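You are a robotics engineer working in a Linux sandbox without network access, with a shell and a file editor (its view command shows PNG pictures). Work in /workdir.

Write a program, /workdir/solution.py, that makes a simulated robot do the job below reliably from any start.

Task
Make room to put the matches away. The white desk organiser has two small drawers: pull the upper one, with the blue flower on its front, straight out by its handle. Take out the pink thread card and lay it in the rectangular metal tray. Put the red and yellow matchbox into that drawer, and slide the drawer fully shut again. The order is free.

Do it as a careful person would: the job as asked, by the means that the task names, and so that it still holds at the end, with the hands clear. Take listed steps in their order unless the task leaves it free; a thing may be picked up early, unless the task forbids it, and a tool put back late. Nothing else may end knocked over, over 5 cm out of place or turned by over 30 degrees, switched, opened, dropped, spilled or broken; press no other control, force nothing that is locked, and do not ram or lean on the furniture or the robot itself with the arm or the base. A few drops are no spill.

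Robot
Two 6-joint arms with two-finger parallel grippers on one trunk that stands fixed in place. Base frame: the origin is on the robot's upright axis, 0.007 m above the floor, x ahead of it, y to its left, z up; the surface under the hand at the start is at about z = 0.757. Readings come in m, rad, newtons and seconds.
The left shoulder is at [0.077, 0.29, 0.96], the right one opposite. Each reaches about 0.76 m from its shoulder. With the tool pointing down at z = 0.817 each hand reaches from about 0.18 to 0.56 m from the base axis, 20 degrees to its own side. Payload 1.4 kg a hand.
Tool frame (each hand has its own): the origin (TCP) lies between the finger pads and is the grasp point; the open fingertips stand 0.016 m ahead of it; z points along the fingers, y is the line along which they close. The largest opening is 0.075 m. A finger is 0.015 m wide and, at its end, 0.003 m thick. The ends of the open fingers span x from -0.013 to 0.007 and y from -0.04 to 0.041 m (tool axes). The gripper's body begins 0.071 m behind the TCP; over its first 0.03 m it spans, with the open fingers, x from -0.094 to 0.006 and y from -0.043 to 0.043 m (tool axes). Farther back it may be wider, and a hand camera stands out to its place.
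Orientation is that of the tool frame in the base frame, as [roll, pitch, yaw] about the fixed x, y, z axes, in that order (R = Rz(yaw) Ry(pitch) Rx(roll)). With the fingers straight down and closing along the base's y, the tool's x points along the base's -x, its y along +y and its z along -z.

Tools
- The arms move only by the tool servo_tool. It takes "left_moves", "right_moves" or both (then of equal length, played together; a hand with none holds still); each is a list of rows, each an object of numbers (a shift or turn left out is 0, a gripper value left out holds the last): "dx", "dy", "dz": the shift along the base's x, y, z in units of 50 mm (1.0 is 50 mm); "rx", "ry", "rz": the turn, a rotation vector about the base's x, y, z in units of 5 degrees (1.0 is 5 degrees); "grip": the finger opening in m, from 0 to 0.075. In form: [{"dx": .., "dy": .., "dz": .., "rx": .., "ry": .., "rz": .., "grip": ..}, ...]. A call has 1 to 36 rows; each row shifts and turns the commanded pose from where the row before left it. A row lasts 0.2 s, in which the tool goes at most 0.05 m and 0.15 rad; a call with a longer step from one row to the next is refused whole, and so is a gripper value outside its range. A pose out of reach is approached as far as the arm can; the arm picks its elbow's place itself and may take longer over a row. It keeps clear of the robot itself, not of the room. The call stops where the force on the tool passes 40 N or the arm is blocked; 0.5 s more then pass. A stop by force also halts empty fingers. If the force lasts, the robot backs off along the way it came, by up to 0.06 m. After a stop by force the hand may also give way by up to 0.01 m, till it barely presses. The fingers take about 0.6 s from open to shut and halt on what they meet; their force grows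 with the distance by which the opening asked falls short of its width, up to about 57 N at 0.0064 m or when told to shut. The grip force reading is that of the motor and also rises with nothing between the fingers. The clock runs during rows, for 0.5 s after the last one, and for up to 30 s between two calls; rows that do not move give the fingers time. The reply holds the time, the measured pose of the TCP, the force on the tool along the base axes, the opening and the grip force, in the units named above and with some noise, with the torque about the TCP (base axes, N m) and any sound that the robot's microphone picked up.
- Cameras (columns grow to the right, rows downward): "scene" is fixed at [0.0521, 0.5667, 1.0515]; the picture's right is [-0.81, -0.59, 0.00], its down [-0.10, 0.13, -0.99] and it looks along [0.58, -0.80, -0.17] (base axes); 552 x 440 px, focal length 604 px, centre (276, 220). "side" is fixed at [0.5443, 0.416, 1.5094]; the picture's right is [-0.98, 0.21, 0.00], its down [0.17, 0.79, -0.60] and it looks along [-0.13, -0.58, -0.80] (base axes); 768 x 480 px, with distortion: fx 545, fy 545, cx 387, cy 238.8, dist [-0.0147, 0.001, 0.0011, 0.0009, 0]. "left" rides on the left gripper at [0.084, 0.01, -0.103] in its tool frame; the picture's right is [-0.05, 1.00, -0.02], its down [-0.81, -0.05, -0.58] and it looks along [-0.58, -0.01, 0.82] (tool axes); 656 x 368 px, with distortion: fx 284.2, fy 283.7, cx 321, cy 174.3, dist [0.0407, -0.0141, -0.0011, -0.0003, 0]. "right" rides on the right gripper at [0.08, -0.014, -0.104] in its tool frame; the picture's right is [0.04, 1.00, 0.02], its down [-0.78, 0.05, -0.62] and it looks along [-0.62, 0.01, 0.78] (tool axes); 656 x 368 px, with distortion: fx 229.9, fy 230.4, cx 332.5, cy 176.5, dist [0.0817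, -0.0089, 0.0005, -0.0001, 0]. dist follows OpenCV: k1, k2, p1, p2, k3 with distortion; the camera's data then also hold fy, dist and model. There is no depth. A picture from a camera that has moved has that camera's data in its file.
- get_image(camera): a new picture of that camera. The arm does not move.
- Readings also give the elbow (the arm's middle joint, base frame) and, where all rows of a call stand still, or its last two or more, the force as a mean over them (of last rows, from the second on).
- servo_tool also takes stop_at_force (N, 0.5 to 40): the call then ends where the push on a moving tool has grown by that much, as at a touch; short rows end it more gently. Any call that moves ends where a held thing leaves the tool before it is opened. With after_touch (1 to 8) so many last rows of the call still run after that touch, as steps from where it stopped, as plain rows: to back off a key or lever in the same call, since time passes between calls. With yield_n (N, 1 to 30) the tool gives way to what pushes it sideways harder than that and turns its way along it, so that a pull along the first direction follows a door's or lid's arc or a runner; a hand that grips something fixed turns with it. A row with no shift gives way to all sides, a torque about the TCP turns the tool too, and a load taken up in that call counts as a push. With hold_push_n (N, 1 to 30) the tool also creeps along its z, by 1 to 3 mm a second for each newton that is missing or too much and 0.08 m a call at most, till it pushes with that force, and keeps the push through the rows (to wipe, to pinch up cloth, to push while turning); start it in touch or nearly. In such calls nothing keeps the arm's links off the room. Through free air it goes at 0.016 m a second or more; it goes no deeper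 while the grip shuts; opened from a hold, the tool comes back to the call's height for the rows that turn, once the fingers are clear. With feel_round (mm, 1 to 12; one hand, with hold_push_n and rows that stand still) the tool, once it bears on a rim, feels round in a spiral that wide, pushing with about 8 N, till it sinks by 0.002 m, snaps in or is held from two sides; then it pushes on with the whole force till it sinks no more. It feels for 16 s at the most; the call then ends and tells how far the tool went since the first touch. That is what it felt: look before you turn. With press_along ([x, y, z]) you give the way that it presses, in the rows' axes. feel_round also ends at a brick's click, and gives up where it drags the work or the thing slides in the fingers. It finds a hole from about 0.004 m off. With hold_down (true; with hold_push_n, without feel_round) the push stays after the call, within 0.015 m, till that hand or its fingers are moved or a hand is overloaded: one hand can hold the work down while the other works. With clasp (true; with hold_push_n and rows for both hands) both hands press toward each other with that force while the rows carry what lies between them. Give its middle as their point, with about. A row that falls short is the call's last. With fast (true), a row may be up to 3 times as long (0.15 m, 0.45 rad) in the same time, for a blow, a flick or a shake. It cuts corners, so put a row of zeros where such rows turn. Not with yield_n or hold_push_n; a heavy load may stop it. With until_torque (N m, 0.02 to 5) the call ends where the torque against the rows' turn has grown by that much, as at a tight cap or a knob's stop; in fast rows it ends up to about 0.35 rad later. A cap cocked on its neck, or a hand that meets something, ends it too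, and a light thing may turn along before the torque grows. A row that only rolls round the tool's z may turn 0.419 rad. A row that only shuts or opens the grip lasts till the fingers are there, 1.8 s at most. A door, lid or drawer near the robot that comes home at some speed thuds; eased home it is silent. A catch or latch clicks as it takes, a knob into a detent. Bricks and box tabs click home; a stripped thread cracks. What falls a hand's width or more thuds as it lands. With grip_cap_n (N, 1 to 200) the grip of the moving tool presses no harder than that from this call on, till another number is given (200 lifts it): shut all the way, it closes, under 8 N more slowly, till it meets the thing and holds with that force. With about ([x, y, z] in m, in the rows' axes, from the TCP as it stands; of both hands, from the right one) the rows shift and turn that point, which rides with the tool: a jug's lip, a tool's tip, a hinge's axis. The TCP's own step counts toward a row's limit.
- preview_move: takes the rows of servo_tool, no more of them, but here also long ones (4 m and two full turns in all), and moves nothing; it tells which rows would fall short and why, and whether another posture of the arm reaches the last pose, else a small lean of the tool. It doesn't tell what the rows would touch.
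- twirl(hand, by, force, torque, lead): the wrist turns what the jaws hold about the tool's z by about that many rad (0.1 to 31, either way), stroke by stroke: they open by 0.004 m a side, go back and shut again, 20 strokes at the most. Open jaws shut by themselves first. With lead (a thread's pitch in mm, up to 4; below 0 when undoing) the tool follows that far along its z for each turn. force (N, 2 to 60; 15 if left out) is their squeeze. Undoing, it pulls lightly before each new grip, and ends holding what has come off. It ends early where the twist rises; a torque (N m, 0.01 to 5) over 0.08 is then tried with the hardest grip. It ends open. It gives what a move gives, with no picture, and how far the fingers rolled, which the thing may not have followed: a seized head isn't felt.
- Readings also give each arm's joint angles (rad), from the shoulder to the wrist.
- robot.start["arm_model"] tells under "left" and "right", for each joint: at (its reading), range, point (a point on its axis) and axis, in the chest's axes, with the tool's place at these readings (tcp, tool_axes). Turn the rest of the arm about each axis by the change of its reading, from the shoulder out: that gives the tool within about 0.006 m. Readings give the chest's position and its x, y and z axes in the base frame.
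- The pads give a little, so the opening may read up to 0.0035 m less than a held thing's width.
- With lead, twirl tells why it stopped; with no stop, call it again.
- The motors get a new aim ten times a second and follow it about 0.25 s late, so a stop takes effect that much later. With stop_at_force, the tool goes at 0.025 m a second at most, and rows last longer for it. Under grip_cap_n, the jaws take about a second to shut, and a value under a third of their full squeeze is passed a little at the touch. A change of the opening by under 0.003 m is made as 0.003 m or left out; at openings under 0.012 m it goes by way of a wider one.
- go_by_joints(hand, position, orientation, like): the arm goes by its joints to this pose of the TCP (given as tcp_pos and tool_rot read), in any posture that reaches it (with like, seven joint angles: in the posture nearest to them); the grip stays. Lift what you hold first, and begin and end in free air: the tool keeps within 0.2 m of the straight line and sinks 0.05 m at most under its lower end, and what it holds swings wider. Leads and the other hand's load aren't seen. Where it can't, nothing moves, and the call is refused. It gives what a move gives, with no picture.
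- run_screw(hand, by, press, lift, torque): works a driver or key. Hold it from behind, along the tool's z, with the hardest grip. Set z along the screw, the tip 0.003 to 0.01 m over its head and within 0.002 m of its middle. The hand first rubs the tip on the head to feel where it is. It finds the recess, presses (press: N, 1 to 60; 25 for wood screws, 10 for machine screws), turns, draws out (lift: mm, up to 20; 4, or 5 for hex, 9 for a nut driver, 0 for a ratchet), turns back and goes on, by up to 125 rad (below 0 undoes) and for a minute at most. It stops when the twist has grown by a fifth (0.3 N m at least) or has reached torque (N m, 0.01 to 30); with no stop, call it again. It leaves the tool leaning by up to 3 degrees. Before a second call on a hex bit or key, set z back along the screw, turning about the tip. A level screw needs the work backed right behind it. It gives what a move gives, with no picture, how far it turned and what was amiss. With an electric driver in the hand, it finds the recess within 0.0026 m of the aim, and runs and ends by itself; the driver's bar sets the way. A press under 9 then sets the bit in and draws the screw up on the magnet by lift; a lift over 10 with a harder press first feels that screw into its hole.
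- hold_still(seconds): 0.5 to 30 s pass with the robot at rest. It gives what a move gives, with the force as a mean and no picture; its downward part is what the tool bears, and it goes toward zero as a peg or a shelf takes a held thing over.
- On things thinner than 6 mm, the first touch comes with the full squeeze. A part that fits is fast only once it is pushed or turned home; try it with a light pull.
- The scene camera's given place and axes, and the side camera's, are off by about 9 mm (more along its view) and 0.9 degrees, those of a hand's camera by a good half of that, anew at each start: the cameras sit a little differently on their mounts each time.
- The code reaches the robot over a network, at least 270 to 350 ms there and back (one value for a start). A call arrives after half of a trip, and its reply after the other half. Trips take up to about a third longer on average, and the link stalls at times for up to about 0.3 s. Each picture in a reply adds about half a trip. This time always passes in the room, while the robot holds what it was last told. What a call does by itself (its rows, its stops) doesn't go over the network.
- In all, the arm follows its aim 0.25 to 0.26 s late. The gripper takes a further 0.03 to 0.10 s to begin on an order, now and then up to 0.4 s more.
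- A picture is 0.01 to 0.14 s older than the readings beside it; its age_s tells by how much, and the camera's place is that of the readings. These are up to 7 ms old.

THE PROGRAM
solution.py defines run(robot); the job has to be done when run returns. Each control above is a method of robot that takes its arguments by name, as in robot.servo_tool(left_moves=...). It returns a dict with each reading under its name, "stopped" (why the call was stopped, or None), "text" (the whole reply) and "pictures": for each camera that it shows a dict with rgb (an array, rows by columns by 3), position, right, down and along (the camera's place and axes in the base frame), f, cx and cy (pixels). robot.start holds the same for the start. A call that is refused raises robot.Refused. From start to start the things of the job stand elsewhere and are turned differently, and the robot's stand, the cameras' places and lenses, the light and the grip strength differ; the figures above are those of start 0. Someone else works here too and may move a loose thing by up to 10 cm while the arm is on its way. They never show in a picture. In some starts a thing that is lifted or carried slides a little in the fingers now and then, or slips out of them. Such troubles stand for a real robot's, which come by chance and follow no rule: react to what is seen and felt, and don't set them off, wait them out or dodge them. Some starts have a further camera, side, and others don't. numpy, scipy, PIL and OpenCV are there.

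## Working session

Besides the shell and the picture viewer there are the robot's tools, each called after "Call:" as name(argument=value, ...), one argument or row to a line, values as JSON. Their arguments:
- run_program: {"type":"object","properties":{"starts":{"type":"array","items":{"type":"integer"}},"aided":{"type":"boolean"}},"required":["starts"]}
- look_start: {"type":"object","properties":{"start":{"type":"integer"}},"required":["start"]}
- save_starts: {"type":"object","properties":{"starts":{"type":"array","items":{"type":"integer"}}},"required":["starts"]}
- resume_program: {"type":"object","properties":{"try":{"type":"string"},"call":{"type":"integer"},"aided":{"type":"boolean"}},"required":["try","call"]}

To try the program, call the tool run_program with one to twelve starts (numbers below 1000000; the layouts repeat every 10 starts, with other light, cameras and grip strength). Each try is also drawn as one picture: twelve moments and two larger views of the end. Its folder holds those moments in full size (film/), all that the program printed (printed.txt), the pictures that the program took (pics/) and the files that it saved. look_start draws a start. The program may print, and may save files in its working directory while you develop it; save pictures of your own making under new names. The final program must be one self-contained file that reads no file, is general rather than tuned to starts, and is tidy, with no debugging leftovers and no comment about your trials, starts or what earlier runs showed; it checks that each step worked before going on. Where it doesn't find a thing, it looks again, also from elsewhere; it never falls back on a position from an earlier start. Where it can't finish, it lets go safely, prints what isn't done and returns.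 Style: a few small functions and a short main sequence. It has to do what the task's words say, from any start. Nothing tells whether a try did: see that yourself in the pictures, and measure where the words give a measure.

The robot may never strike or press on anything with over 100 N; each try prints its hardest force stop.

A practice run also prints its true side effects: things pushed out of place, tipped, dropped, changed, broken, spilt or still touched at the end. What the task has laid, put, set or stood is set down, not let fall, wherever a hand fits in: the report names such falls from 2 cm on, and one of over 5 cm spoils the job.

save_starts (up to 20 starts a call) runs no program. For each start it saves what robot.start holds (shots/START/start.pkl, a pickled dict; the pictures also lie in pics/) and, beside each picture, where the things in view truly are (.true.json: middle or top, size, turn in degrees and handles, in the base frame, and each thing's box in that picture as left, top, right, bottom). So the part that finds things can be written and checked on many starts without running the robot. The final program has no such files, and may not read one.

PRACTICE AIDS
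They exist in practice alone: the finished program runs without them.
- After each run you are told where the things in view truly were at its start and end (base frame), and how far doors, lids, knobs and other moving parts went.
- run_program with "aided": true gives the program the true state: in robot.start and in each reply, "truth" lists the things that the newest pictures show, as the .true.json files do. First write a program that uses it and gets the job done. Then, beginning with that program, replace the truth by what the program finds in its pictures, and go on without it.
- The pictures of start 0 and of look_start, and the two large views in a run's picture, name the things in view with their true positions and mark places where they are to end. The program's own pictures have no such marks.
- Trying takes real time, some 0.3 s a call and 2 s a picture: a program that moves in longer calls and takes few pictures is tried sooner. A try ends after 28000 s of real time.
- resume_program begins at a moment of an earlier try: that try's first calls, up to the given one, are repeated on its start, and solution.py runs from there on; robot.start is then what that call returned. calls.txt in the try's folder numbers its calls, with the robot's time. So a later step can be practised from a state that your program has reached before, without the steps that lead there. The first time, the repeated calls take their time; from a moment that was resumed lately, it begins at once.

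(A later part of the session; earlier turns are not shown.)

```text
truly, at the end (base frame, m): upper organiser drawer middle [0.626, 0.283, 0.829], slid to 0.0 (shut 0.0, open 0.085); candle tray top [0.342, -0.023, 0.775], turned 135.0 degrees; matchbox middle [0.424, 0.167, 0.781], turned 161.0 degrees; cooling tray middle [0.342, -0.023, 0.779], turned 135.0 degrees; foil mould middle [0.276, 0.354, 0.774], turned 52.0 degrees; foil mould middle [0.378, 0.366, 0.774], turned -70.0 degrees; sponge middle [0.357, -0.309, 0.787]; foil mould middle [0.327, 0.443, 0.774], turned -162.0 degrees; foil mould middle [0.422, 0.431, 0.774], turned 146.0 degrees; paper clip box middle [0.625, 0.144, 0.785], turned -84.0 degrees; plastic wax scraper middle [0.449, -0.381, 0.778], turned 86.0 degrees; tabbed wick middle [0.485, 0.417, 0.772], turned 160.0 degrees; small ink pad middle [0.629, 0.105, 0.784], turned -84.0 degrees; tabbed wick middle [0.499, 0.417, 0.773], turned -3.0 degrees; pink lip balm pot middle [0.633, 0.075, 0.793], turned -84.0 degrees; tabbed wick middle [0.491, 0.426, 0.772], turned 47.0 degrees
truly, parts that move: upper organiser drawer slides from 0 (shut) to 85 (open) mm: 0 at the start, 0 to 0 on the way, 0 at the end
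park t 3.1 cmd [ 0.25 -0.42  1.05] err mm [  3.   73.8 -17.7] deg [-0.47 -0.12 -0.11] F [-1.3, 1.0, 0.1] g 0.075 0.0 None []
move t 5.6 cmd [ 0.36 -0.03  1.02] err mm [-14.7 123.2 -12.6] deg [-1.22 -1.38  5.16] F [3.9, -2.0, 2.4] g 0.075 0.0 None []
move t 8.8 cmd [0.36 0.17 1.02] err mm [-19.6 126.7 -14.2] deg [ 0.09 -0.05  5.42] F [5.4, -0.8, 1.6] g 0.075 0.1 None []
move t 11.2 cmd [0.42 0.17 0.96] err mm [-19.3 126.6 -14.3] deg [-1.88  0.44  4.85] F [3.6, -1.0, 1.2] g 0.075 0.1 None []
move t 13.5 cmd [0.45  0.277 0.923] err mm [-20.1 126.  -12.2] deg [-0.68 -0.76  5.35] F [-5.4, -1.0, -1.5] g 0.075 0.1 None []
move t 16.1 cmd [0.47  0.277 0.933] err mm [-20.3 126.4 -16.5] deg [-2.84  0.47  4.16] F [3.6, 0.1, 1.2] g 0.075 0.0 None []
move t 18.6 cmd [0.43  0.357 0.933] err mm [-20.6 125.9 -11.6] deg [-2.37  0.87  4.42] F [-2.5, -3.2, -0.7] g 0.075 0.1 None []
move t 22.1 cmd [0.43  0.157 0.933] err mm [-20.1 123.8 -13.8] deg [-2.66 -2.23  4.04] F [-0.7, 0.5, 0.9] g 0.075 0.0 None []
move t 24.7 cmd [0.47  0.277 0.883] err mm [-23.3 126.3 -14.8] deg [-3.02 -0.3   4.55] F [-4.1, -1.3, 1.5] g 0.075 0.0 None []
move t 27.8 cmd [0.47  0.277 0.913] err mm [-21.  126.5 -16.9] deg [-4.67  0.79  3.17] F [3.3, 1.0, -0.5] g 0.075 0.1 None []
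move t 30.7 cmd [0.47  0.277 0.883] err mm [-18.2 126.3 -10.5] deg [-5.15 -0.29  1.51] F [-0.4, -0.4, 1.6] g 0.075 0.0 None []
move t 32.6 cmd [0.52  0.277 0.863] err mm [-18.5 126.2  -8.6] deg [-4.98 -0.62  1.12] F [-2.9, 0.4, -0.2] g 0.03 0.1 None []
 t 34.7 cmd [0.45  0.277 0.933] err mm [-18.3 126.8 -14. ] deg [-5.5   0.04  1.49] F [2.5, -0.6, -4.4] g 0.0745 0.0 None []
move t 39.6 cmd [0.42  0.277 0.933] err mm [-20.5 125.6 -13. ] deg [-1.81 -0.56  4.46] F [-3.5, -2.2, -1.1] g 0.0745 0.1 None []
move t 42.7 cmd [0.424 0.167 0.901] err mm [-21.9 124.  -12.8] deg [-0.88 -0.45  5.55] F [-2.3, 0.6, -0.1] g 0.0745 0.0 None []
move t 45.3 cmd [0.3915 0.1782 0.8301] err mm [-19.9604 124.8957 -15.9491] deg [-2.94  1.47  4.47] F [3.4, -0.4, -1.5] g 0.0745 0.0 None []
 t 47.3 cmd [0.424 0.167 0.901] err mm [-22.7 125.4 -19.6] deg [-3.1   1.41  3.96] F [-0.7, 1.3, -2.1] g 0.0745 0.0 None []
move t 49.7 cmd [0.2816 0.0461 0.9101] err mm [-18.4434 124.1681 -13.9643] deg [-1.89  1.14  4.85] F [2.7, -0.7, 0.0] g 0.0745 0.0 None []
move t 52.0 cmd [0.3194 0.0029 0.8281] err mm [-17.2663 127.6755 -10.4491] deg [-1.91  1.71  4.36] F [0.9, -0.3, 1.4] g 0.0745 0.0 None []

start 3: the program ran to its end; ended at 52 s after 35 calls; force stops 0; side effects: none; picture: runs/003_start3/film.png
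truly, at the start (base frame, m): upper organiser drawer middle [0.65, 0.144, 0.827], slid to 0.0 (shut 0.0, open 0.085); candle tray top [0.486, -0.186, 0.773], turned 168.0 degrees; matchbox middle [0.295, -0.037, 0.779], turned -29.0 degrees; upper organiser drawer top [0.656, 0.144, 0.818], turned -86.0 degrees; steel spoon middle [0.26, 0.484, 0.774], turned -89.0 degrees; hot plate knob middle [0.24, 0.611, 0.797], turned to 0.0 degrees (shut 0.0, open 240.0); wax-filled foil mould middle [0.344, 0.441, 0.772], turned 94.0 degrees; wax pan middle [0.309, 0.699, 0.863], turned 105.0 degrees; foil mould middle [0.381, 0.46, 0.772], turned 129.0 degrees; hot plate middle [0.322, 0.643, 0.798], turned -87.0 degrees; cooling tray middle [0.486, -0.186, 0.777], turned 168.0 degrees; foil mould middle [0.395, 0.506, 0.772], turned 146.0 degrees; foil mould middle [0.404, 0.414, 0.772], turned -68.0 degrees; foil mould middle [0.428, 0.481, 0.772], turned -134.0 degrees; square felt mat middle [0.331, 0.645, 0.766], its own corners [[0.236, 0.736, 0.766], [0.241, 0.549, 0.766], [0.424, 0.554, 0.766], [0.419, 0.741, 0.766]], 100% lying open; foil mould middle [0.436, 0.44, 0.772], turned -86.0 degrees
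truly, at the end (base frame, m): upper organiser drawer middle [0.65, 0.144, 0.827], slid to 0.0 (shut 0.0, open 0.085); candle tray top [0.486, -0.186, 0.773], turned 168.0 degrees; matchbox middle [0.295, -0.037, 0.779], turned -29.0 degrees; upper organiser drawer top [0.656, 0.144, 0.818], turned -86.0 degrees; cooling tray middle [0.486, -0.186, 0.777], turned 168.0 degrees; paper clip box middle [0.644, 0.006, 0.783], turned -86.0 degrees; small ink pad middle [0.647, -0.034, 0.782], turned -86.0 degrees; pink lip balm pot middle [0.65, -0.063, 0.791], turned -86.0 degrees; desk organiser middle [0.667, 0.061, 0.828], turned -86.0 degrees; clear card case middle [0.694, 0.011, 0.824], turned -86.0 degrees; sponge middle [0.345, -0.422, 0.785]; lower organiser drawer middle [0.65, 0.144, 0.784], slid to 0.0 (shut 0.0, open 0.085); foil mould middle [0.461, 0.247, 0.772], turned -106.0 degrees; flower snow globe middle [0.641, 0.139, 0.919], turned -86.0 degrees; pink toadstool figurine middle [0.641, -0.215, 0.792], turned -9.0 degrees; red toadstool figurine middle [0.696, -0.142, 0.792], turned -89.0 degrees
truly, parts that move: upper organiser drawer slides from 0 (shut) to 85 (open) mm: 0 at the start, 0 to 0 on the way, 0 at the end; hot plate knob turns from 0 (shut) to 240 (open) degrees: 0 at the start, 0 to 0 on the way, 0 at the end; lower organiser drawer slides from 0 (shut) to 85 (open) mm: 0 at the start, 0 to 0 on the way, 0 at the end
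park t 2.7 cmd [ 0.25 -0.42  1.05] err mm [ 10.6  43.  -15.7] deg [-0.4   0.23 -0.24] F [-1.5, 0.9, -3.0] g 0.075 0.0 None []
move t 6.4 cmd [ 0.36 -0.03  1.02] err mm [-25.8 130.2  -8.6] deg [-0.98 -1.01  3.79] F [0.3, -0.1, -0.2] g 0.075 0.1 None []
move t 9.2 cmd [0.36 0.17 1.02] err mm [-28.5 130.1 -12.3] deg [0.29 0.81 3.7 ] F [2.7, -0.7, 1.0] g 0.075 0.1 None []
move t 11.5 cmd [0.42 0.17 0.96] err mm [-27.6 129.7 -12.7] deg [-1.51  0.65  3.3 ] F [1.9, -0.8, -0.4] g 0.075 0.1 None []
move t 13.5 cmd [0.474 0.14  0.921] err mm [-30.5 129.8  -5.6] deg [-0.35 -0.68  3.67] F [-6.3, 0.5, -0.3] g 0.075 0.1 None []
move t 15.9 cmd [0.494 0.14  0.931] err mm [-30.7 129.7 -12.4] deg [-2.51  0.57  3.19] F [4.1, -0.6, 0.2] g 0.075 0.0 None []
move t 18.4 cmd [0.454 0.22  0.931] err mm [-32.3 130.1 -13.1] deg [-2.07  1.39  3.38] F [-1.4, -1.7, -1.1] g 0.075 0.1 None []
move t 21.6 cmd [0.454 0.02  0.931] err mm [-28.7 130.8  -7.4] deg [-2.59 -1.32  2.85] F [-1.0, 1.5, -0.2] g 0.075 0.0 None []
move t 24.0 cmd [0.494 0.14  0.881] err mm [-28.1 128.9  -7.2] deg [-2.21 -0.51  3.56] F [-3.4, -0.4, 1.3] g 0.075 0.1 None []
move t 27.1 cmd [0.494 0.14  0.911] err mm [-30.7 130.6 -12.5] deg [-3.33  0.67  2.42] F [3.4, -0.7, -0.2] g 0.075 0.2 None []
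move t 29.9 cmd [0.494 0.14  0.881] err mm [-30.1 131.1  -6.9] deg [-3.78 -0.39  1.63] F [1.3, 0.6, 4.2] g 0.075 0.0 None []
move t 32.2 cmd [0.544 0.14  0.861] err mm [-30.1 129.2  -4.1] deg [-4.17 -0.85  1.42] F [-2.2, -0.1, 2.3] g 0.0302 0.0 None []
 t 34.3 cmd [0.474 0.14  0.931] err mm [-28.2 129.8  -9.3] deg [-3.5   0.09  0.87] F [4.2, 0.2, -3.3] g 0.075 0.0 None []
move t 39.1 cmd [0.444 0.14  0.931] err mm [-32.  129.  -11.4] deg [-1.64 -0.34  3.21] F [-3.0, -0.6, -1.2] g 0.075 0.0 None []
move t 42.5 cmd [ 0.295 -0.037  0.899] err mm [-30.6 130.3 -10.8] deg [-0.41 -0.1   4.36] F [-2.1, 3.8, -0.1] g 0.075 0.0 None []
move t 44.7 cmd [ 0.2649 -0.0203  0.8281] err mm [-29.3003 130.1155  -8.2491] deg [-0.82  2.98  2.82] F [1.7, -2.1, -0.6] g 0.075 0.0 None []
 t 46.5 cmd [ 0.295 -0.037  0.899] err mm [-29.4 130.5 -12. ] deg [-0.38  2.88  3.11] F [-2.4, 0.4, -2.8] g 0.075 0.0 None []
move t 48.7 cmd [ 0.4255 -0.117   0.9081] err mm [-29.3073 129.5872  -3.3643] deg [0.07 1.52 3.61] F [-6.6, 5.0, -1.6] g 0.075 0.0 None []
move t 51.0 cmd [ 0.4633 -0.1601  0.8261] err mm [-27.9152 130.2202  -0.0491] deg [-0.18  1.94  2.93] F [-0.4, 0.4, 1.3] g 0.075 0.0 None []

start 4: the program ran to its end; ended at 50 s after 35 calls; force stops 0; side effects: none; picture: runs/003_start4/film.png
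truly, at the start (base frame, m): upper organiser drawer middle [0.632, 0.221, 0.822], slid to 0.0 (shut 0.0, open 0.085); pink thread card middle [0.625, 0.214, 0.822], turned -74.0 degrees; candle tray top [0.439, -0.071, 0.768], turned -135.0 degrees; matchbox middle [0.445, 0.17, 0.774], turned -166.0 degrees; foil mould middle [0.408, 0.329, 0.767], turned -80.0 degrees; foil mould middle [0.313, 0.365, 0.767], turned 70.0 degrees; cooling tray middle [0.439, -0.071, 0.772], turned -135.0 degrees; foil mould middle [0.383, 0.408, 0.767], turned -110.0 degrees; foil mould middle [0.428, 0.392, 0.767], turned 142.0 degrees; tabbed wick middle [0.503, 0.363, 0.765], turned 159.0 degrees; flower snow globe middle [0.623, 0.217, 0.914], turned -86.0 degrees; tabbed wick middle [0.516, 0.363, 0.767], turned -4.0 degrees; foil mould middle [0.446, 0.43, 0.767], turned 23.0 degrees; tabbed wick middle [0.509, 0.373, 0.765], turned 45.0 degrees; super glue tube middle [0.611, 0.379, 0.918], turned 2.0 degrees; tabbed wick middle [0.501, 0.402, 0.774], turned 1.0 degrees
truly, at the end (base frame, m): upper organiser drawer middle [0.632, 0.221, 0.822], slid to 0.0 (shut 0.0, open 0.085); candle tray top [0.439, -0.071, 0.768], turned -135.0 degrees; matchbox middle [0.386, 0.105, 0.774], turned -165.0 degrees; upper organiser drawer top [0.638, 0.222, 0.814], turned -86.0 degrees; cooling tray middle [0.439, -0.071, 0.772], turned -135.0 degrees; paper clip box middle [0.627, 0.083, 0.778], turned -86.0 degrees; small ink pad middle [0.629, 0.044, 0.777], turned -86.0 degrees; pink lip balm pot middle [0.632, 0.014, 0.787], turned -86.0 degrees; foil mould middle [0.408, 0.329, 0.767], turned -80.0 degrees; desk organiser middle [0.649, 0.139, 0.823], turned -86.0 degrees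; lower organiser drawer middle [0.632, 0.221, 0.779], slid to 0.0 (shut 0.0, open 0.085); clear card case middle [0.676, 0.088, 0.819], turned -86.0 degrees; flower snow globe middle [0.623, 0.217, 0.914], turned -86.0 degrees; sponge middle [0.353, -0.359, 0.78]; tabbed wick middle [0.503, 0.363, 0.765], turned 159.0 degrees; tabbed wick middle [0.516, 0.363, 0.767], turned -4.0 degrees
truly, parts that move: upper organiser drawer slides from 0 (shut) to 85 (open) mm: 0 at the start, 0 to 0 on the way, 0 at the end; lower organiser drawer slides from 0 (shut) to 85 (open) mm: 0 at the start, 0 to 0 on the way, 0 at the end
park t 3.3 cmd [ 0.25 -0.42  1.05] err mm [  3.3  53.7 -15.8] deg [-0.52 -0.   -0.23] F [-3.5, 2.6, -4.4] g 0.075 0.0 None []
move t 5.4 cmd [ 0.36 -0.03  1.02] err mm [ -7.7 131.7 -14.1] deg [-0.61 -0.81  6.6 ] F [1.9, -0.7, 1.4] g 0.075 0.1 None []
move t 8.2 cmd [0.36 0.17 1.02] err mm [ -6.4 132.  -18.1] deg [ 0.5  -0.08  6.91] F [3.9, -0.7, 1.4] g 0.075 0.0 None []
move t 10.5 cmd [0.42 0.17 0.96] err mm [ -7.7 130.8 -19.2] deg [-2.66  0.24  6.38] F [4.5, 0.0, 0.9] g 0.075 0.0 None []
move t 12.5 cmd [0.456 0.217 0.916] err mm [ -8.3 130.5 -15.8] deg [-0.32 -0.92  6.76] F [-5.6, -0.6, 0.2] g 0.075 0.1 None []
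move t 14.9 cmd [0.476 0.217 0.926] err mm [ -7.8 131.7 -19.4] deg [-3.41  0.39  5.66] F [4.9, -0.2, 0.5] g 0.075 0.0 None []
move t 17.3 cmd [0.436 0.297 0.926] err mm [ -8.9 130.7 -17.2] deg [-3.2   1.41  5.97] F [-2.5, -2.7, -0.9] g 0.075 0.1 None []
move t 20.6 cmd [0.436 0.097 0.926] err mm [ -9.6 130.4 -17.2] deg [-3.23 -2.54  5.3 ] F [-1.8, 2.1, -1.1] g 0.075 0.1 None []
move t 23.0 cmd [0.476 0.217 0.876] err mm [-11.8 131.3 -17.5] deg [-3.85 -0.01  5.9 ] F [-3.8, -1.2, 0.3] g 0.075 0.1 None []
move t 26.0 cmd [0.476 0.217 0.906] err mm [ -8.5 133.4 -21.1] deg [-5.73  0.57  4.11] F [2.7, 0.9, -1.2] g 0.075 0.2 None []
move t 28.8 cmd [0.476 0.217 0.876] err mm [ -6.3 131.  -15. ] deg [-6.58 -0.35  2.09] F [0.4, 0.8, 2.3] g 0.075 0.1 None []
move t 30.7 cmd [0.526 0.217 0.856] err mm [ -6.9 131.2 -11.9] deg [-6.81 -0.89  1.66] F [-2.2, -0.2, 3.0] g 0.0301 0.1 None []
 t 32.7 cmd [0.456 0.217 0.926] err mm [ -3.7 130.9 -19.2] deg [-6.7  -0.27  1.74] F [3.3, 0.4, -5.5] g 0.075 0.1 None []
move t 37.5 cmd [0.426 0.217 0.926] err mm [ -8.4 130.7 -17.9] deg [-2.74 -0.72  5.56] F [-1.6, 0.1, -1.4] g 0.075 0.1 None []
move t 39.9 cmd [0.445 0.17  0.894] err mm [ -9.1 130.3 -15.6] deg [-0.83 -0.91  7.08] F [-4.6, 0.2, -0.8] g 0.075 0.0 None []
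move t 42.3 cmd [0.4116 0.1617 0.8231] err mm [ -7.7077 131.1256 -22.4491] deg [-3.73 -0.5   5.41] F [4.0, -0.3, -2.1] g 0.075 0.0 None []
 t 44.1 cmd [0.445 0.17  0.894] err mm [-11.  129.7 -25.1] deg [-3.49 -0.49  5.81] F [-1.2, -0.2, -2.7] g 0.075 0.0 None []
move t 46.9 cmd [ 0.3734 -0.0068  0.9031] err mm [ -8.4188 132.7031 -17.7643] deg [-1.83  0.89  6.96] F [1.0, 0.5, -0.3] g 0.075 0.0 None []
move t 49.1 cmd [ 0.4144 -0.0469  0.8211] err mm [ -6.507  133.0262 -12.5491] deg [-3.14  1.46  5.59] F [0.1, 0.8, 1.1] g 0.075 0.1 None []

start 5: the program ran to its end; ended at 51 s after 35 calls; force stops 0; side effects: none; picture: runs/003_start5/film.png
truly, at the start (base frame, m): upper organiser drawer middle [0.644, 0.191, 0.83], slid to 0.0 (shut 0.0, open 0.085); pink thread card middle [0.637, 0.185, 0.829], turned -82.0 degrees; candle tray top [0.302, -0.053, 0.776], turned -173.0 degrees; matchbox middle [0.313, 0.181, 0.782], turned -176.0 degrees; cooling tray middle [0.302, -0.053, 0.78], turned -173.0 degrees; foil mould middle [0.297, 0.321, 0.775], turned 5.0 degrees; foil mould middle [0.379, 0.336, 0.775], turned -53.0 degrees; foil mould middle [0.406, 0.383, 0.775], turned -69.0 degrees; foil mould middle [0.467, 0.371, 0.775], turned 111.0 degrees; foil mould middle [0.4, 0.465, 0.775], turned -80.0 degrees; foil mould middle [0.481, 0.415, 0.775], turned 17.0 degrees; tabbed wick middle [0.53, 0.342, 0.773], turned 152.0 degrees; wax-filled foil mould middle [0.348, 0.503, 0.775], turned 91.0 degrees; foil mould middle [0.451, 0.457, 0.775], turned 53.0 degrees; tabbed wick middle [0.544, 0.34, 0.775], turned -10.0 degrees; tabbed wick middle [0.538, 0.351, 0.773], turned 39.0 degrees
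truly, at the end (base frame, m): upper organiser drawer middle [0.644, 0.191, 0.83], slid to 0.0 (shut 0.0, open 0.085); candle tray top [0.302, -0.053, 0.776], turned -173.0 degrees; matchbox middle [0.313, 0.181, 0.782], turned -176.0 degrees; cooling tray middle [0.302, -0.053, 0.78], turned -173.0 degrees; sponge middle [0.302, -0.359, 0.788]; foil mould middle [0.297, 0.321, 0.775], turned 5.0 degrees; foil mould middle [0.379, 0.336, 0.775], turned -53.0 degrees; plastic wax scraper middle [0.384, -0.443, 0.779], turned 78.0 degrees; foil mould middle [0.406, 0.383, 0.775], turned -69.0 degrees; wax pellet tub middle [0.51, -0.427, 0.809], turned -92.0 degrees; paper clip box middle [0.62, 0.055, 0.786], turned -94.0 degrees; small ink pad middle [0.618, 0.016, 0.785], turned -94.0 degrees; foil mould middle [0.467, 0.371, 0.775], turned 111.0 degrees; crushed foil mould middle [0.418, -0.549, 0.778], turned -67.0 degrees; pink lip balm pot middle [0.617, -0.014, 0.794], turned -94.0 degrees; tabbed wick middle [0.53, 0.342, 0.773], turned 152.0 degrees
truly, parts that move: upper organiser drawer slides from 0 (shut) to 85 (open) mm: 0 at the start, 0 to 0 on the way, 0 at the end; lower organiser drawer slides from 0 (shut) to 85 (open) mm: 0 at the start, 0 to 0 on the way, 0 at the end
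park t 3.1 cmd [ 0.25 -0.42  1.05] err mm [  5.4  75.3 -18.2] deg [-0.58 -0.23 -0.3 ] F [-2.8, 0.7, -3.0] g 0.0749 0.1 None []
move t 5.5 cmd [ 0.36 -0.03  1.02] err mm [-22.5  99.3 -18.9] deg [-0.54 -0.7   5.11] F [-6.3, 6.7, -4.3] g 0.0749 0.0 None []
move t 8.4 cmd [0.36 0.17 1.02] err mm [-21.2  98.2 -21.9] deg [0.02 0.12 4.96] F [2.3, -0.6, 0.6] g 0.0749 0.0 None []
move t 10.6 cmd [0.42 0.17 0.96] err mm [-22.9  97.5 -19.5] deg [-2.38  0.19  4.61] F [3.8, -1.2, 1.8] g 0.0749 0.1 None []
move t 12.7 cmd [0.468 0.195 0.924] err mm [-24.6  97.5 -18.1] deg [-0.39 -0.98  5.26] F [-5.2, 0.5, -1.4] g 0.0749 0.1 None []
move t 15.2 cmd [0.488 0.195 0.934] err mm [-22.8  97.8 -22.7] deg [-2.95  0.12  4.06] F [0.0, -0.4, 0.4] g 0.0749 0.1 None []
move t 17.6 cmd [0.448 0.275 0.934] err mm [-23.1  97.5 -20.2] deg [-2.58  0.66  4.46] F [-3.1, -2.6, -1.1] g 0.0749 0.2 None []
move t 20.8 cmd [0.448 0.075 0.934] err mm [-24.8  99.3 -20.3] deg [-2.75 -2.01  3.74] F [-3.0, 2.8, -1.8] g 0.0749 0.1 None []
move t 23.3 cmd [0.488 0.195 0.884] err mm [-22.9  97.1 -18.5] deg [-2.98 -0.23  4.3 ] F [-2.5, -0.2, 1.3] g 0.0749 0.0 None []
move t 26.3 cmd [0.488 0.195 0.914] err mm [-23.1  99.1 -23.9] deg [-4.4   0.38  3.2 ] F [6.7, 0.6, -1.9] g 0.0749 0.0 None []
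move t 29.2 cmd [0.488 0.195 0.884] err mm [-22.   98.6 -19.9] deg [-5.1  -0.08  1.79] F [0.6, 0.5, 2.6] g 0.0749 0.1 None []
move t 31.1 cmd [0.538 0.195 0.864] err mm [-21.8  96.6 -16.7] deg [-5.15 -0.57  1.29] F [-2.0, -0.4, 3.1] g 0.0304 0.1 None []
 t 33.1 cmd [0.468 0.195 0.934] err mm [-19.   98.4 -19.8] deg [-4.81 -0.27  0.99] F [3.5, 0.3, -3.2] g 0.0749 0.0 None []
move t 37.9 cmd [0.438 0.195 0.934] err mm [-24.2  97.1 -20.9] deg [-2.1  -0.69  4.02] F [-2.6, -0.9, -0.8] g 0.0749 0.0 None []
move t 40.6 cmd [0.313 0.181 0.902] err mm [-20.   97.8 -21.9] deg [-1.05 -0.63  5.44] F [2.3, 1.0, 0.1] g 0.0749 0.0 None []
move t 43.0 cmd [0.2787 0.1786 0.8311] err mm [-17.3692  98.4006 -11.5491] deg [-3.04  2.97  3.96] F [5.0, 1.1, 0.3] g 0.0749 0.0 None []
 t 44.8 cmd [0.313 0.181 0.902] err mm [-20.4  97.6 -14.7] deg [-2.97  2.74  4.39] F [-4.9, -1.4, -2.3] g 0.0749 0.2 None []
move t 47.7 cmd [0.2501 0.0227 0.9111] err mm [-19.6085  99.8071 -14.2643] deg [1.3  3.02 5.32] F [-2.0, 1.9, -1.2] g 0.0749 0.0 None []
move t 49.9 cmd [ 0.2825 -0.0246  0.8291] err mm [-17.1407  97.7152 -10.3491] deg [0.73 3.84 4.24] F [-0.9, 1.0, 2.0] g 0.0749 0.0 None []

start 6: the program ran to its end; ended at 53 s after 35 calls; force stops 0; side effects: none; picture: runs/003_start6/film.png
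truly, at the start (base frame, m): upper organiser drawer middle [0.623, 0.213, 0.824], slid to 0.0 (shut 0.0, open 0.085); pink thread card middle [0.616, 0.206, 0.823], turned -73.0 degrees; candle tray top [0.428, -0.037, 0.77], turned -21.0 degrees; matchbox middle [0.318, 0.17, 0.776], turned 79.0 degrees; upper organiser drawer top [0.629, 0.214, 0.816], turned -85.0 degrees; foil mould middle [0.396, 0.309, 0.769], turned -60.0 degrees; foil mould middle [0.349, 0.38, 0.769], turned -166.0 degrees; foil mould middle [0.277, 0.359, 0.769], turned 57.0 degrees; foil mould middle [0.415, 0.386, 0.769], turned 142.0 degrees; foil mould middle [0.433, 0.424, 0.769], turned 23.0 degrees; foil mould middle [0.347, 0.453, 0.769], turned -64.0 degrees; tabbed wick middle [0.491, 0.358, 0.767], turned 159.0 degrees; foil mould middle [0.399, 0.462, 0.769], turned 60.0 degrees; tabbed wick middle [0.497, 0.367, 0.767], turned 45.0 degrees; tabbed wick middle [0.504, 0.357, 0.769], turned -4.0 degrees; tabbed wick middle [0.489, 0.396, 0.776], turned 1.0 degrees
truly, at the end (base frame, m): upper organiser drawer middle [0.623, 0.213, 0.824], slid to 0.0 (shut 0.0, open 0.085); pink thread card middle [0.616, 0.206, 0.823], turned -73.0 degrees; candle tray top [0.428, -0.037, 0.77], turned -21.0 degrees; matchbox middle [0.318, 0.17, 0.776], turned 79.0 degrees; upper organiser drawer top [0.629, 0.214, 0.816], turned -85.0 degrees; cooling tray middle [0.428, -0.037, 0.774], turned -21.0 degrees; foil mould middle [0.396, 0.309, 0.769], turned -60.0 degrees; paper clip box middle [0.621, 0.075, 0.78], turned -85.0 degrees; small ink pad middle [0.625, 0.036, 0.779], turned -85.0 degrees; lower organiser drawer middle [0.623, 0.213, 0.781], slid to 0.0 (shut 0.0, open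 0.085); desk organiser middle [0.642, 0.131, 0.825], turned -85.0 degrees; flower snow globe middle [0.614, 0.208, 0.916], turned -85.0 degrees; pink lip balm pot middle [0.628, 0.006, 0.788], turned -85.0 degrees; tabbed wick middle [0.491, 0.358, 0.767], turned 159.0 degrees; tabbed wick middle [0.504, 0.357, 0.769], turned -4.0 degrees; sponge middle [0.342, -0.365, 0.782]
truly, parts that move: upper organiser drawer slides from 0 (shut) to 85 (open) mm: 0 at the start, 0 to 0 on the way, 0 at the end; lower organiser drawer slides from 0 (shut) to 85 (open) mm: 0 at the start, 0 to 0 on the way, 0 at the end
park t 3.3 cmd [ 0.25 -0.42  1.05] err mm [  4.9  79.5 -19.2] deg [-0.58  0.4  -0.29] F [-1.0, 1.2, -2.7] g 0.0751 0.1 None []
move t 5.8 cmd [ 0.36 -0.03  1.02] err mm [ -3.3 124.7 -20.3] deg [-0.61 -0.45  4.59] F [-8.3, 5.5, -5.0] g 0.0751 0.0 None []
move t 8.8 cmd [0.36 0.17 1.02] err mm [ -1.2 124.7 -23.6] deg [0.21 0.01 5.08] F [2.6, -0.8, -0.4] g 0.0751 0.1 None []
move t 11.2 cmd [0.42 0.17 0.96] err mm [ -3.5 124.3 -24.9] deg [-2.04  0.49  4.78] F [2.7, -0.7, 0.3] g 0.0751 0.0 None []
move t 13.4 cmd [0.447 0.208 0.918] err mm [ -4.7 122.2 -21.2] deg [-0.46 -0.69  5.26] F [-5.0, -1.5, -1.1] g 0.0751 0.1 None []
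move t 16.0 cmd [0.467 0.208 0.928] err mm [ -2.5 122.2 -24.3] deg [-2.4   0.39  3.94] F [3.9, -0.8, 1.7] g 0.0751 0.0 None []
move t 18.7 cmd [0.427 0.288 0.928] err mm [ -4.3 122.3 -21.8] deg [-2.2   1.23  4.43] F [-2.5, -3.3, -0.2] g 0.0751 0.0 None []
move t 22.0 cmd [0.427 0.088 0.928] err mm [ -2.9 123.8 -22.7] deg [-2.68 -1.61  3.6 ] F [-3.1, 2.2, -0.2] g 0.0751 0.1 None []
move t 24.6 cmd [0.467 0.208 0.878] err mm [ -9.2 124.2 -24.6] deg [-2.98  0.45  4.47] F [-4.3, -1.4, -0.2] g 0.0751 0.1 None []
move t 27.8 cmd [0.467 0.208 0.908] err mm [ -3.1 125.2 -25.5] deg [-4.45  0.46  3.19] F [3.1, 0.2, 0.4] g 0.0751 0.0 None []
move t 31.1 cmd [0.467 0.208 0.878] err mm [ -3.6 123.2 -21.3] deg [-4.98 -0.29  1.51] F [-1.0, -0.3, 0.8] g 0.0751 0.0 None []
move t 33.0 cmd [0.517 0.208 0.858] err mm [ -4.  122.8 -17.6] deg [-4.86 -0.64  1.64] F [-1.7, -0.4, 3.1] g 0.03 0.1 None []
 t 35.2 cmd [0.447 0.208 0.928] err mm [ -1.8 123.6 -21.4] deg [-4.86 -0.57  1.41] F [3.4, 0.5, -4.1] g 0.0747 0.0 None []
move t 40.0 cmd [0.417 0.208 0.928] err mm [ -4.6 123.2 -22.4] deg [-2.01 -0.63  4.07] F [-3.9, -1.4, -0.9] g 0.0747 0.1 None []
move t 43.0 cmd [0.318 0.17  0.896] err mm [ -1.3 123.4 -20.7] deg [-0.87 -1.02  5.51] F [0.9, 1.0, 1.7] g 0.0747 0.0 None []
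move t 45.4 cmd [0.2842 0.1766 0.8251] err mm [  2.9823 122.9334 -11.4491] deg [-1.64  5.25  4.59] F [3.7, -0.7, -0.2] g 0.0747 0.1 None []
 t 47.4 cmd [0.318 0.17  0.896] err mm [ -0.8 122.8 -14.4] deg [-1.73  5.51  4.11] F [-1.5, 0.3, -4.2] g 0.0747 0.1 None []
move t 49.7 cmd [0.3603 0.025  0.9051] err mm [  1.9808 123.7206 -10.8643] deg [1.95 4.12 5.24] F [-2.9, 1.9, -1.1] g 0.0747 0.0 None []
move t 52.0 cmd [ 0.4026 -0.0138  0.8231] err mm [  3.6803 123.7577  -5.6491] deg [1.27 4.52 4.32] F [0.0, 0.6, 2.5] g 0.0747 0.1 None []

start 7: the program ran to its end; ended at 52 s after 35 calls; force stops 0; side effects: none; picture: runs/003_start7/film.png
truly, at the start (base frame, m): upper organiser drawer middle [0.661, 0.173, 0.83], slid to 0.0 (shut 0.0, open 0.085); pink thread card middle [0.654, 0.165, 0.829], turned -77.0 degrees; candle tray top [0.356, -0.064, 0.776], turned -96.0 degrees; matchbox middle [0.38, 0.19, 0.782], turned -19.0 degrees; foil mould middle [0.313, 0.325, 0.775], turned 26.0 degrees; cooling tray middle [0.356, -0.064, 0.78], turned -96.0 degrees; foil mould middle [0.392, 0.329, 0.775], turned -101.0 degrees; foil mould middle [0.466, 0.305, 0.775], turned -149.0 degrees; foil mould middle [0.413, 0.395, 0.775], turned -66.0 degrees; foil mould middle [0.464, 0.347, 0.775], turned 138.0 degrees; wax-filled foil mould middle [0.348, 0.465, 0.775], turned 93.0 degrees; foil mould middle [0.484, 0.385, 0.775], turned 20.0 degrees; foil mould middle [0.452, 0.425, 0.775], turned 56.0 degrees; tabbed wick middle [0.537, 0.314, 0.773], turned 155.0 degrees; foil mould middle [0.385, 0.484, 0.775], turned 129.0 degrees; foil mould middle [0.44, 0.464, 0.775], turned -86.0 degrees
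truly, at the end (base frame, m): upper organiser drawer middle [0.661, 0.173, 0.83], slid to 0.0 (shut 0.0, open 0.085); pink thread card middle [0.654, 0.165, 0.829], turned -77.0 degrees; candle tray top [0.356, -0.064, 0.776], turned -96.0 degrees; matchbox middle [0.38, 0.19, 0.782], turned -19.0 degrees; upper organiser drawer top [0.666, 0.173, 0.821], turned -89.0 degrees; cooling tray middle [0.356, -0.064, 0.78], turned -96.0 degrees; foil mould middle [0.313, 0.325, 0.775], turned 26.0 degrees; sponge middle [0.344, -0.397, 0.788]; foil mould middle [0.392, 0.329, 0.775], turned -101.0 degrees; foil mould middle [0.466, 0.305, 0.775], turned -149.0 degrees; foil mould middle [0.464, 0.347, 0.775], turned 138.0 degrees; tabbed wick middle [0.537, 0.314, 0.773], turned 155.0 degrees; paper clip box middle [0.648, 0.035, 0.786], turned -89.0 degrees; tabbed wick middle [0.551, 0.313, 0.775], turned -8.0 degrees; plastic wax scraper middle [0.43, -0.478, 0.779], turned 81.0 degrees; small ink pad middle [0.649, -0.005, 0.785], turned -89.0 degrees
truly, parts that move: upper organiser drawer slides from 0 (shut) to 85 (open) mm: 0 at the start, 0 to 0 on the way, 0 at the end; lower organiser drawer slides from 0 (shut) to 85 (open) mm: 0 at the start, 0 to 0 on the way, 0 at the end
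park t 3.1 cmd [ 0.25 -0.42  1.05] err mm [  2.   65.8 -15.8] deg [-0.63 -0.12 -0.  ] F [-3.4, 0.8, -3.2] g 0.0751 0.1 None []
move t 5.7 cmd [ 0.36 -0.03  1.02] err mm [-18.9 102.  -19.8] deg [-0.42 -0.44  5.28] F [1.8, -1.7, 1.2] g 0.0751 0.0 None []
move t 8.6 cmd [0.36 0.17 1.02] err mm [-22.  100.7 -22.8] deg [0.25 0.3  5.42] F [3.5, -0.6, 1.5] g 0.0751 0.0 None []
move t 11.0 cmd [0.42 0.17 0.96] err mm [-21.6  99.7 -22.3] deg [-2.45  0.46  4.88] F [2.5, -0.1, 1.2] g 0.0751 0.1 None []
move t 13.1 cmd [0.484 0.172 0.924] err mm [-23.2  98.7 -19.5] deg [-0.35 -0.63  5.44] F [-8.9, 0.5, -1.9] g 0.0751 0.1 None []
move t 15.7 cmd [0.504 0.172 0.934] err mm [-22.2 100.2 -25.8] deg [-3.23  0.61  4.48] F [7.1, -0.7, -0.3] g 0.0751 0.0 None []
move t 18.2 cmd [0.464 0.252 0.934] err mm [-23.4  99.4 -26.5] deg [-2.75  1.5   4.52] F [-2.6, -1.7, -0.6] g 0.0751 0.0 None []
move t 21.5 cmd [0.464 0.052 0.934] err mm [-24.7 103.4 -22.7] deg [-2.65 -1.74  4.08] F [-3.4, 2.4, -1.3] g 0.0751 0.0 None []
move t 24.0 cmd [0.504 0.172 0.884] err mm [-20.2 100.1 -17.1] deg [-2.87 -0.98  4.49] F [0.1, -1.3, 2.4] g 0.0751 0.0 None []
move t 27.1 cmd [0.504 0.172 0.914] err mm [-21.5 103.  -26.5] deg [-4.4   0.59  3.36] F [3.7, 0.5, -1.0] g 0.0751 0.0 None []
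move t 30.1 cmd [0.504 0.172 0.884] err mm [-21.6 102.  -20.2] deg [-5.39  0.14  1.89] F [0.8, 0.3, 3.0] g 0.0751 0.1 None []
move t 32.1 cmd [0.554 0.172 0.864] err mm [-22.7  98.7 -18. ] deg [-5.49 -0.87  1.42] F [-2.2, -0.5, 1.7] g 0.0296 0.1 None []
 t 34.2 cmd [0.484 0.172 0.934] err mm [-18.5 100.  -21.2] deg [-4.93 -0.22  1.11] F [4.0, 0.4, -5.6] g 0.0751 0.1 None []
move t 39.0 cmd [0.454 0.172 0.934] err mm [-21.9 101.1 -22.8] deg [-1.98 -0.76  4.16] F [-1.9, -0.9, -0.6] g 0.0751 0.0 None []
move t 42.2 cmd [0.38  0.19  0.902] err mm [-21.6 101.8 -22.9] deg [-1.18 -0.48  5.58] F [-1.6, 1.3, -0.2] g 0.0751 0.0 None []
move t 44.7 cmd [0.3475 0.2012 0.8311] err mm [-23.1604 101.1957 -24.4491] deg [-2.92  1.76  4.44] F [2.4, -1.1, 0.1] g 0.0751 0.1 None []
 t 46.7 cmd [0.38  0.19  0.902] err mm [-25.1 103.9 -27.8] deg [-3.11  1.41  4.08] F [-0.4, 1.1, -2.7] g 0.0751 0.1 None []
move t 49.1 cmd [0.2981 0.0072 0.9111] err mm [-23.2997 103.4982 -21.6643] deg [-1.5   1.08  4.69] F [-2.1, 3.5, -0.6] g 0.0751 0.0 None []
move t 51.5 cmd [ 0.3343 -0.0373  0.8291] err mm [-17.5874 100.3993 -17.4491] deg [-1.79  1.71  4.48] F [1.0, 0.5, 1.5] g 0.0751 0.0 None []

start 8: the program ran to its end; ended at 54 s after 35 calls; force stops 0; side effects: none; picture: runs/003_start8/film.png
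truly, at the start (base frame, m): upper organiser drawer middle [0.6, 0.236, 0.83], slid to 0.0 (shut 0.0, open 0.085); pink thread card middle [0.593, 0.229, 0.83], turned -74.0 degrees; candle tray top [0.323, -0.058, 0.776], turned -150.0 degrees; matchbox middle [0.363, 0.219, 0.782], turned -65.0 degrees; foil mould middle [0.356, 0.332, 0.775], turned -85.0 degrees; cooling tray middle [0.323, -0.058, 0.78], turned -150.0 degrees; foil mould middle [0.329, 0.384, 0.775], turned -136.0 degrees; foil mould middle [0.398, 0.386, 0.775], turned 169.0 degrees; foil mould middle [0.253, 0.382, 0.775], turned 24.0 degrees; tabbed wick middle [0.468, 0.385, 0.773], turned 159.0 degrees; tabbed wick middle [0.481, 0.384, 0.775], turned -3.0 degrees; flower snow globe middle [0.591, 0.231, 0.922], turned -86.0 degrees; foil mould middle [0.31, 0.455, 0.775], turned -60.0 degrees; tabbed wick middle [0.474, 0.394, 0.773], turned 46.0 degrees; foil mould middle [0.41, 0.451, 0.775], turned 24.0 degrees; tabbed wick middle [0.465, 0.423, 0.782], turned 1.0 degrees
truly, at the end (base frame, m): upper organiser drawer middle [0.6, 0.236, 0.83], slid to 0.0 (shut 0.0, open 0.085); candle tray top [0.323, -0.058, 0.776], turned -150.0 degrees; matchbox middle [0.363, 0.219, 0.782], turned -65.0 degrees; cooling tray middle [0.323, -0.058, 0.78], turned -150.0 degrees; sponge middle [0.328, -0.339, 0.788]; foil mould middle [0.356, 0.332, 0.775], turned -85.0 degrees; foil mould middle [0.253, 0.382, 0.775], turned 24.0 degrees; paper clip box middle [0.595, 0.098, 0.786], turned -86.0 degrees; foil mould middle [0.329, 0.384, 0.775], turned -136.0 degrees; small ink pad middle [0.598, 0.059, 0.785], turned -86.0 degrees; plastic wax scraper middle [0.419, -0.413, 0.779], turned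 85.0 degrees; pink lip balm pot middle [0.601, 0.029, 0.795], turned -86.0 degrees; foil mould middle [0.398, 0.386, 0.775], turned 169.0 degrees; pink toadstool figurine middle [0.591, -0.063, 0.795], turned -77.0 degrees; desk organiser middle [0.617, 0.154, 0.831], turned -86.0 degrees; tabbed wick middle [0.468, 0.385, 0.773], turned 159.0 degrees
truly, parts that move: upper organiser drawer slides from 0 (shut) to 85 (open) mm: 0 at the start, 0 to 0 on the way, 0 at the end; lower organiser drawer slides from 0 (shut) to 85 (open) mm: 0 at the start, 0 to 0 on the way, 0 at the end
park t 3.3 cmd [ 0.25 -0.42  1.05] err mm [  1.7  64.2 -15.8] deg [-0.63 -0.   -0.23] F [-4.0, 1.7, -3.2] g 0.0749 0.0 None []
move t 5.8 cmd [ 0.36 -0.03  1.02] err mm [-12.  109.  -21.3] deg [-0.63 -0.04  5.4 ] F [-4.1, 3.7, -2.9] g 0.0749 0.1 None []
move t 8.7 cmd [0.36 0.17 1.02] err mm [-10.1 108.1 -24.6] deg [0.08 0.23 5.48] F [0.6, -0.6, 0.3] g 0.0749 0.1 None []
move t 11.1 cmd [0.42 0.17 0.96] err mm [-10.9 106.7 -22.2] deg [-2.76  0.33  4.9 ] F [3.0, -1.0, 1.3] g 0.0749 0.1 None []
move t 13.2 cmd [0.424 0.232 0.924] err mm [-13.1 108.  -20.1] deg [-0.71 -0.25  5.53] F [-1.2, -0.9, 0.1] g 0.0749 0.1 None []
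move t 15.8 cmd [0.444 0.232 0.934] err mm [-12.  107.6 -22.7] deg [-3.07  0.33  4.4 ] F [3.0, 0.0, 0.9] g 0.0749 0.2 None []
move t 18.5 cmd [0.404 0.312 0.934] err mm [-13.3 108.9 -21.2] deg [-2.66  1.46  4.64] F [-0.3, -0.4, 0.2] g 0.0749 0.2 None []
move t 22.0 cmd [0.404 0.112 0.934] err mm [-14.8 108.5 -23.5] deg [-2.85 -2.03  4.36] F [-5.0, 3.7, -2.0] g 0.0749 0.1 None []
move t 24.6 cmd [0.444 0.232 0.884] err mm [-17.2 108.  -24. ] deg [-3.17  0.38  4.73] F [-4.2, -1.4, 0.2] g 0.0749 0.0 None []
move t 27.9 cmd [0.444 0.232 0.914] err mm [-12.8 111.  -23.9] deg [-4.48  0.69  3.48] F [3.0, 1.4, -1.1] g 0.0749 0.0 None []
move t 30.9 cmd [0.444 0.232 0.884] err mm [-10.9 108.7 -21.4] deg [-5.62  0.08  1.89] F [0.6, -0.6, 2.3] g 0.0749 0.0 None []
move t 32.8 cmd [0.494 0.232 0.864] err mm [-12.1 108.4 -18.9] deg [-5.38 -0.46  1.4 ] F [-2.0, -0.3, 3.5] g 0.0304 0.0 None []
 t 35.0 cmd [0.424 0.232 0.934] err mm [-10.9 108.4 -21.2] deg [-5.38 -0.23  1.39] F [4.4, 0.1, -4.4] g 0.0749 0.0 None []
move t 39.8 cmd [0.394 0.232 0.934] err mm [-13.  107.7 -22.5] deg [-2.38 -0.41  4.47] F [-3.0, -1.1, -0.6] g 0.0749 0.1 None []
move t 42.3 cmd [0.363 0.219 0.902] err mm [-13.9 107.9 -22.1] deg [-0.91 -0.79  5.7 ] F [-1.0, 0.0, 0.2] g 0.0749 0.1 None []
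move t 44.9 cmd [0.3318 0.2045 0.8311] err mm [-12.3098 109.0442 -23.2491] deg [-3.13 -1.1   3.93] F [1.4, 1.4, 1.7] g 0.0749 0.0 None []
 t 46.9 cmd [0.363 0.219 0.902] err mm [-15.7 107.4 -26.5] deg [-2.84 -0.94  4.33] F [-0.3, -2.4, -3.6] g 0.0749 0.0 None []
move t 50.5 cmd [0.2687 0.016  0.9111] err mm [-14.3666 109.6404 -22.7643] deg [-1.08  1.32  5.6 ] F [-2.1, 2.3, -0.1] g 0.0749 0.1 None []
move t 52.9 cmd [ 0.3026 -0.0303  0.8291] err mm [-10.825  109.0652 -19.1491] deg [-1.82  1.75  4.51] F [-0.3, 0.5, 2.1] g 0.0749 0.0 None []

start 9: the program ran to its end; ended at 52 s after 35 calls; force stops 0; side effects: none; picture: runs/003_start9/film.png
truly, at the start (base frame, m): upper organiser drawer middle [0.67, 0.213, 0.828], slid to 0.0 (shut 0.0, open 0.085); pink thread card middle [0.663, 0.206, 0.828], turned -77.0 degrees; candle tray top [0.484, 0.058, 0.774], turned -128.0 degrees; matchbox middle [0.32, 0.188, 0.78], turned 106.0 degrees; foil mould middle [0.343, 0.365, 0.773], turned 102.0 degrees; foil mould middle [0.407, 0.36, 0.773], turned -84.0 degrees; foil mould middle [0.399, 0.45, 0.773], turned -26.0 degrees; foil mould middle [0.465, 0.319, 0.773], turned -114.0 degrees; foil mould middle [0.471, 0.392, 0.773], turned 138.0 degrees; cooling tray middle [0.484, 0.058, 0.778], turned -128.0 degrees; wax-filled foil mould middle [0.355, 0.51, 0.773], turned 93.0 degrees; foil mould middle [0.459, 0.469, 0.773], turned 56.0 degrees; foil mould middle [0.491, 0.429, 0.773], turned 19.0 degrees; foil mould middle [0.392, 0.529, 0.773], turned 129.0 degrees; foil mould middle [0.447, 0.509, 0.773], turned -87.0 degrees; tabbed wick middle [0.544, 0.359, 0.771], turned 155.0 degrees
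truly, at the end (base frame, m): upper organiser drawer middle [0.67, 0.213, 0.828], slid to 0.0 (shut 0.0, open 0.085); pink thread card middle [0.663, 0.206, 0.828], turned -77.0 degrees; candle tray top [0.484, 0.058, 0.774], turned -128.0 degrees; matchbox middle [0.32, 0.188, 0.78], turned 106.0 degrees; foil mould middle [0.465, 0.319, 0.773], turned -114.0 degrees; foil mould middle [0.407, 0.36, 0.773], turned -84.0 degrees; foil mould middle [0.471, 0.392, 0.773], turned 138.0 degrees; foil mould middle [0.343, 0.365, 0.773], turned 102.0 degrees; tabbed wick middle [0.544, 0.359, 0.771], turned 155.0 degrees; tabbed wick middle [0.558, 0.357, 0.773], turned -8.0 degrees; tabbed wick middle [0.551, 0.367, 0.771], turned 41.0 degrees; tabbed wick middle [0.545, 0.397, 0.78], turned -3.0 degrees; foil mould middle [0.491, 0.429, 0.773], turned 19.0 degrees; tabbed wick middle [0.549, 0.413, 0.771], turned 96.0 degrees; tabbed wick middle [0.563, 0.397, 0.771], turned 28.0 degrees; foil mould middle [0.399, 0.45, 0.773], turned -26.0 degrees
truly, parts that move: upper organiser drawer slides from 0 (shut) to 85 (open) mm: 0 at the start, 0 to 0 on the way, 0 at the end
park t 3.1 cmd [ 0.25 -0.42  1.05] err mm [  2.   64.4 -17.8] deg [-0.53 -0.12  0.  ] F [0.1, 1.4, -2.2] g 0.075 0.0 None []
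move t 5.4 cmd [ 0.36 -0.03  1.02] err mm [-22.3 184.9   1.3] deg [-0.47 -0.43  6.83] F [-6.7, 3.9, -4.3] g 0.075 0.0 None []
move t 8.5 cmd [0.36 0.17 1.02] err mm [-22.9 185.4   0.6] deg [ 0.23 -0.39  7.2 ] F [-3.5, -1.2, -1.8] g 0.075 0.0 None []
move t 10.8 cmd [0.42 0.17 0.96] err mm [-20.6 185.6  -0.9] deg [-2.65  0.14  5.98] F [3.3, 0.3, 1.5] g 0.075 0.0 None []
move t 13.2 cmd [0.494 0.212 0.922] err mm [-22.2 183.5   1.6] deg [-0.95 -0.85  6.93] F [-6.0, -1.7, -1.7] g 0.075 0.1 None []
move t 15.8 cmd [0.514 0.212 0.932] err mm [-22.1 184.3  -4. ] deg [-3.74  0.42  5.43] F [3.0, 0.7, 0.0] g 0.075 0.1 None []
move t 18.4 cmd [0.474 0.292 0.932] err mm [-22.8 184.2   2. ] deg [-3.36  1.53  6.24] F [-3.3, -3.1, -1.2] g 0.075 0.0 None []
move t 21.7 cmd [0.474 0.092 0.932] err mm [-22.3 187.5  -0.3] deg [-3.36 -2.93  5.46] F [-3.6, 1.2, -0.7] g 0.075 0.0 None []
move t 24.3 cmd [0.514 0.212 0.882] err mm [-24.  185.2   1. ] deg [-3.92 -0.2   6.34] F [-4.5, -2.4, 0.4] g 0.075 0.1 None []
move t 27.5 cmd [0.514 0.212 0.912] err mm [-22.3 186.2  -4.2] deg [-5.97  0.38  4.44] F [5.2, 1.3, -0.2] g 0.075 0.0 None []
move t 30.5 cmd [0.514 0.212 0.882] err mm [-21.  185.3   2.4] deg [-7.1  -0.13  2.19] F [-0.1, -1.0, 3.3] g 0.075 0.0 None []
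move t 32.5 cmd [0.564 0.212 0.862] err mm [-22.  185.2   4.2] deg [-6.7  -0.61  1.64] F [-3.5, 0.3, 2.9] g 0.0295 0.1 None []
 t 34.7 cmd [0.494 0.212 0.932] err mm [-18.7 184.    0.5] deg [-6.82 -0.23  1.91] F [4.7, 0.3, -4.1] g 0.0749 0.1 None []
move t 39.5 cmd [0.464 0.212 0.932] err mm [-22.8 184.5  -0.5] deg [-3.02 -0.36  5.8 ] F [-4.5, -2.5, -1.1] g 0.0749 0.1 None []
move t 42.1 cmd [0.32  0.188 0.9  ] err mm [-21.2 185.5  -2.5] deg [-0.85 -0.6   7.43] F [3.4, 1.9, 0.5] g 0.0749 0.0 None []
move t 44.7 cmd [0.2869 0.1785 0.8291] err mm [-20.8186 185.8859   0.4509] deg [-3.74 -1.22  6.04] F [1.9, -1.5, 0.7] g 0.0749 0.1 None []
 t 46.7 cmd [0.32  0.188 0.9  ] err mm [-22.6 186.   -3.3] deg [-3.68 -1.37  5.86] F [-2.2, 0.0, -3.2] g 0.0749 0.0 None []
move t 49.2 cmd [0.4043 0.1035 0.9091] err mm [-23.2963 186.0087  -1.7643] deg [-1.9   0.6   7.19] F [-3.5, 0.3, -2.0] g 0.0749 0.0 None []
move t 51.5 cmd [0.4541 0.0751 0.8271] err mm [-20.1111 187.8408   3.1509] deg [-3.44  1.12  6.01] F [1.2, 0.2, 2.1] g 0.0749 0.0 None []
```

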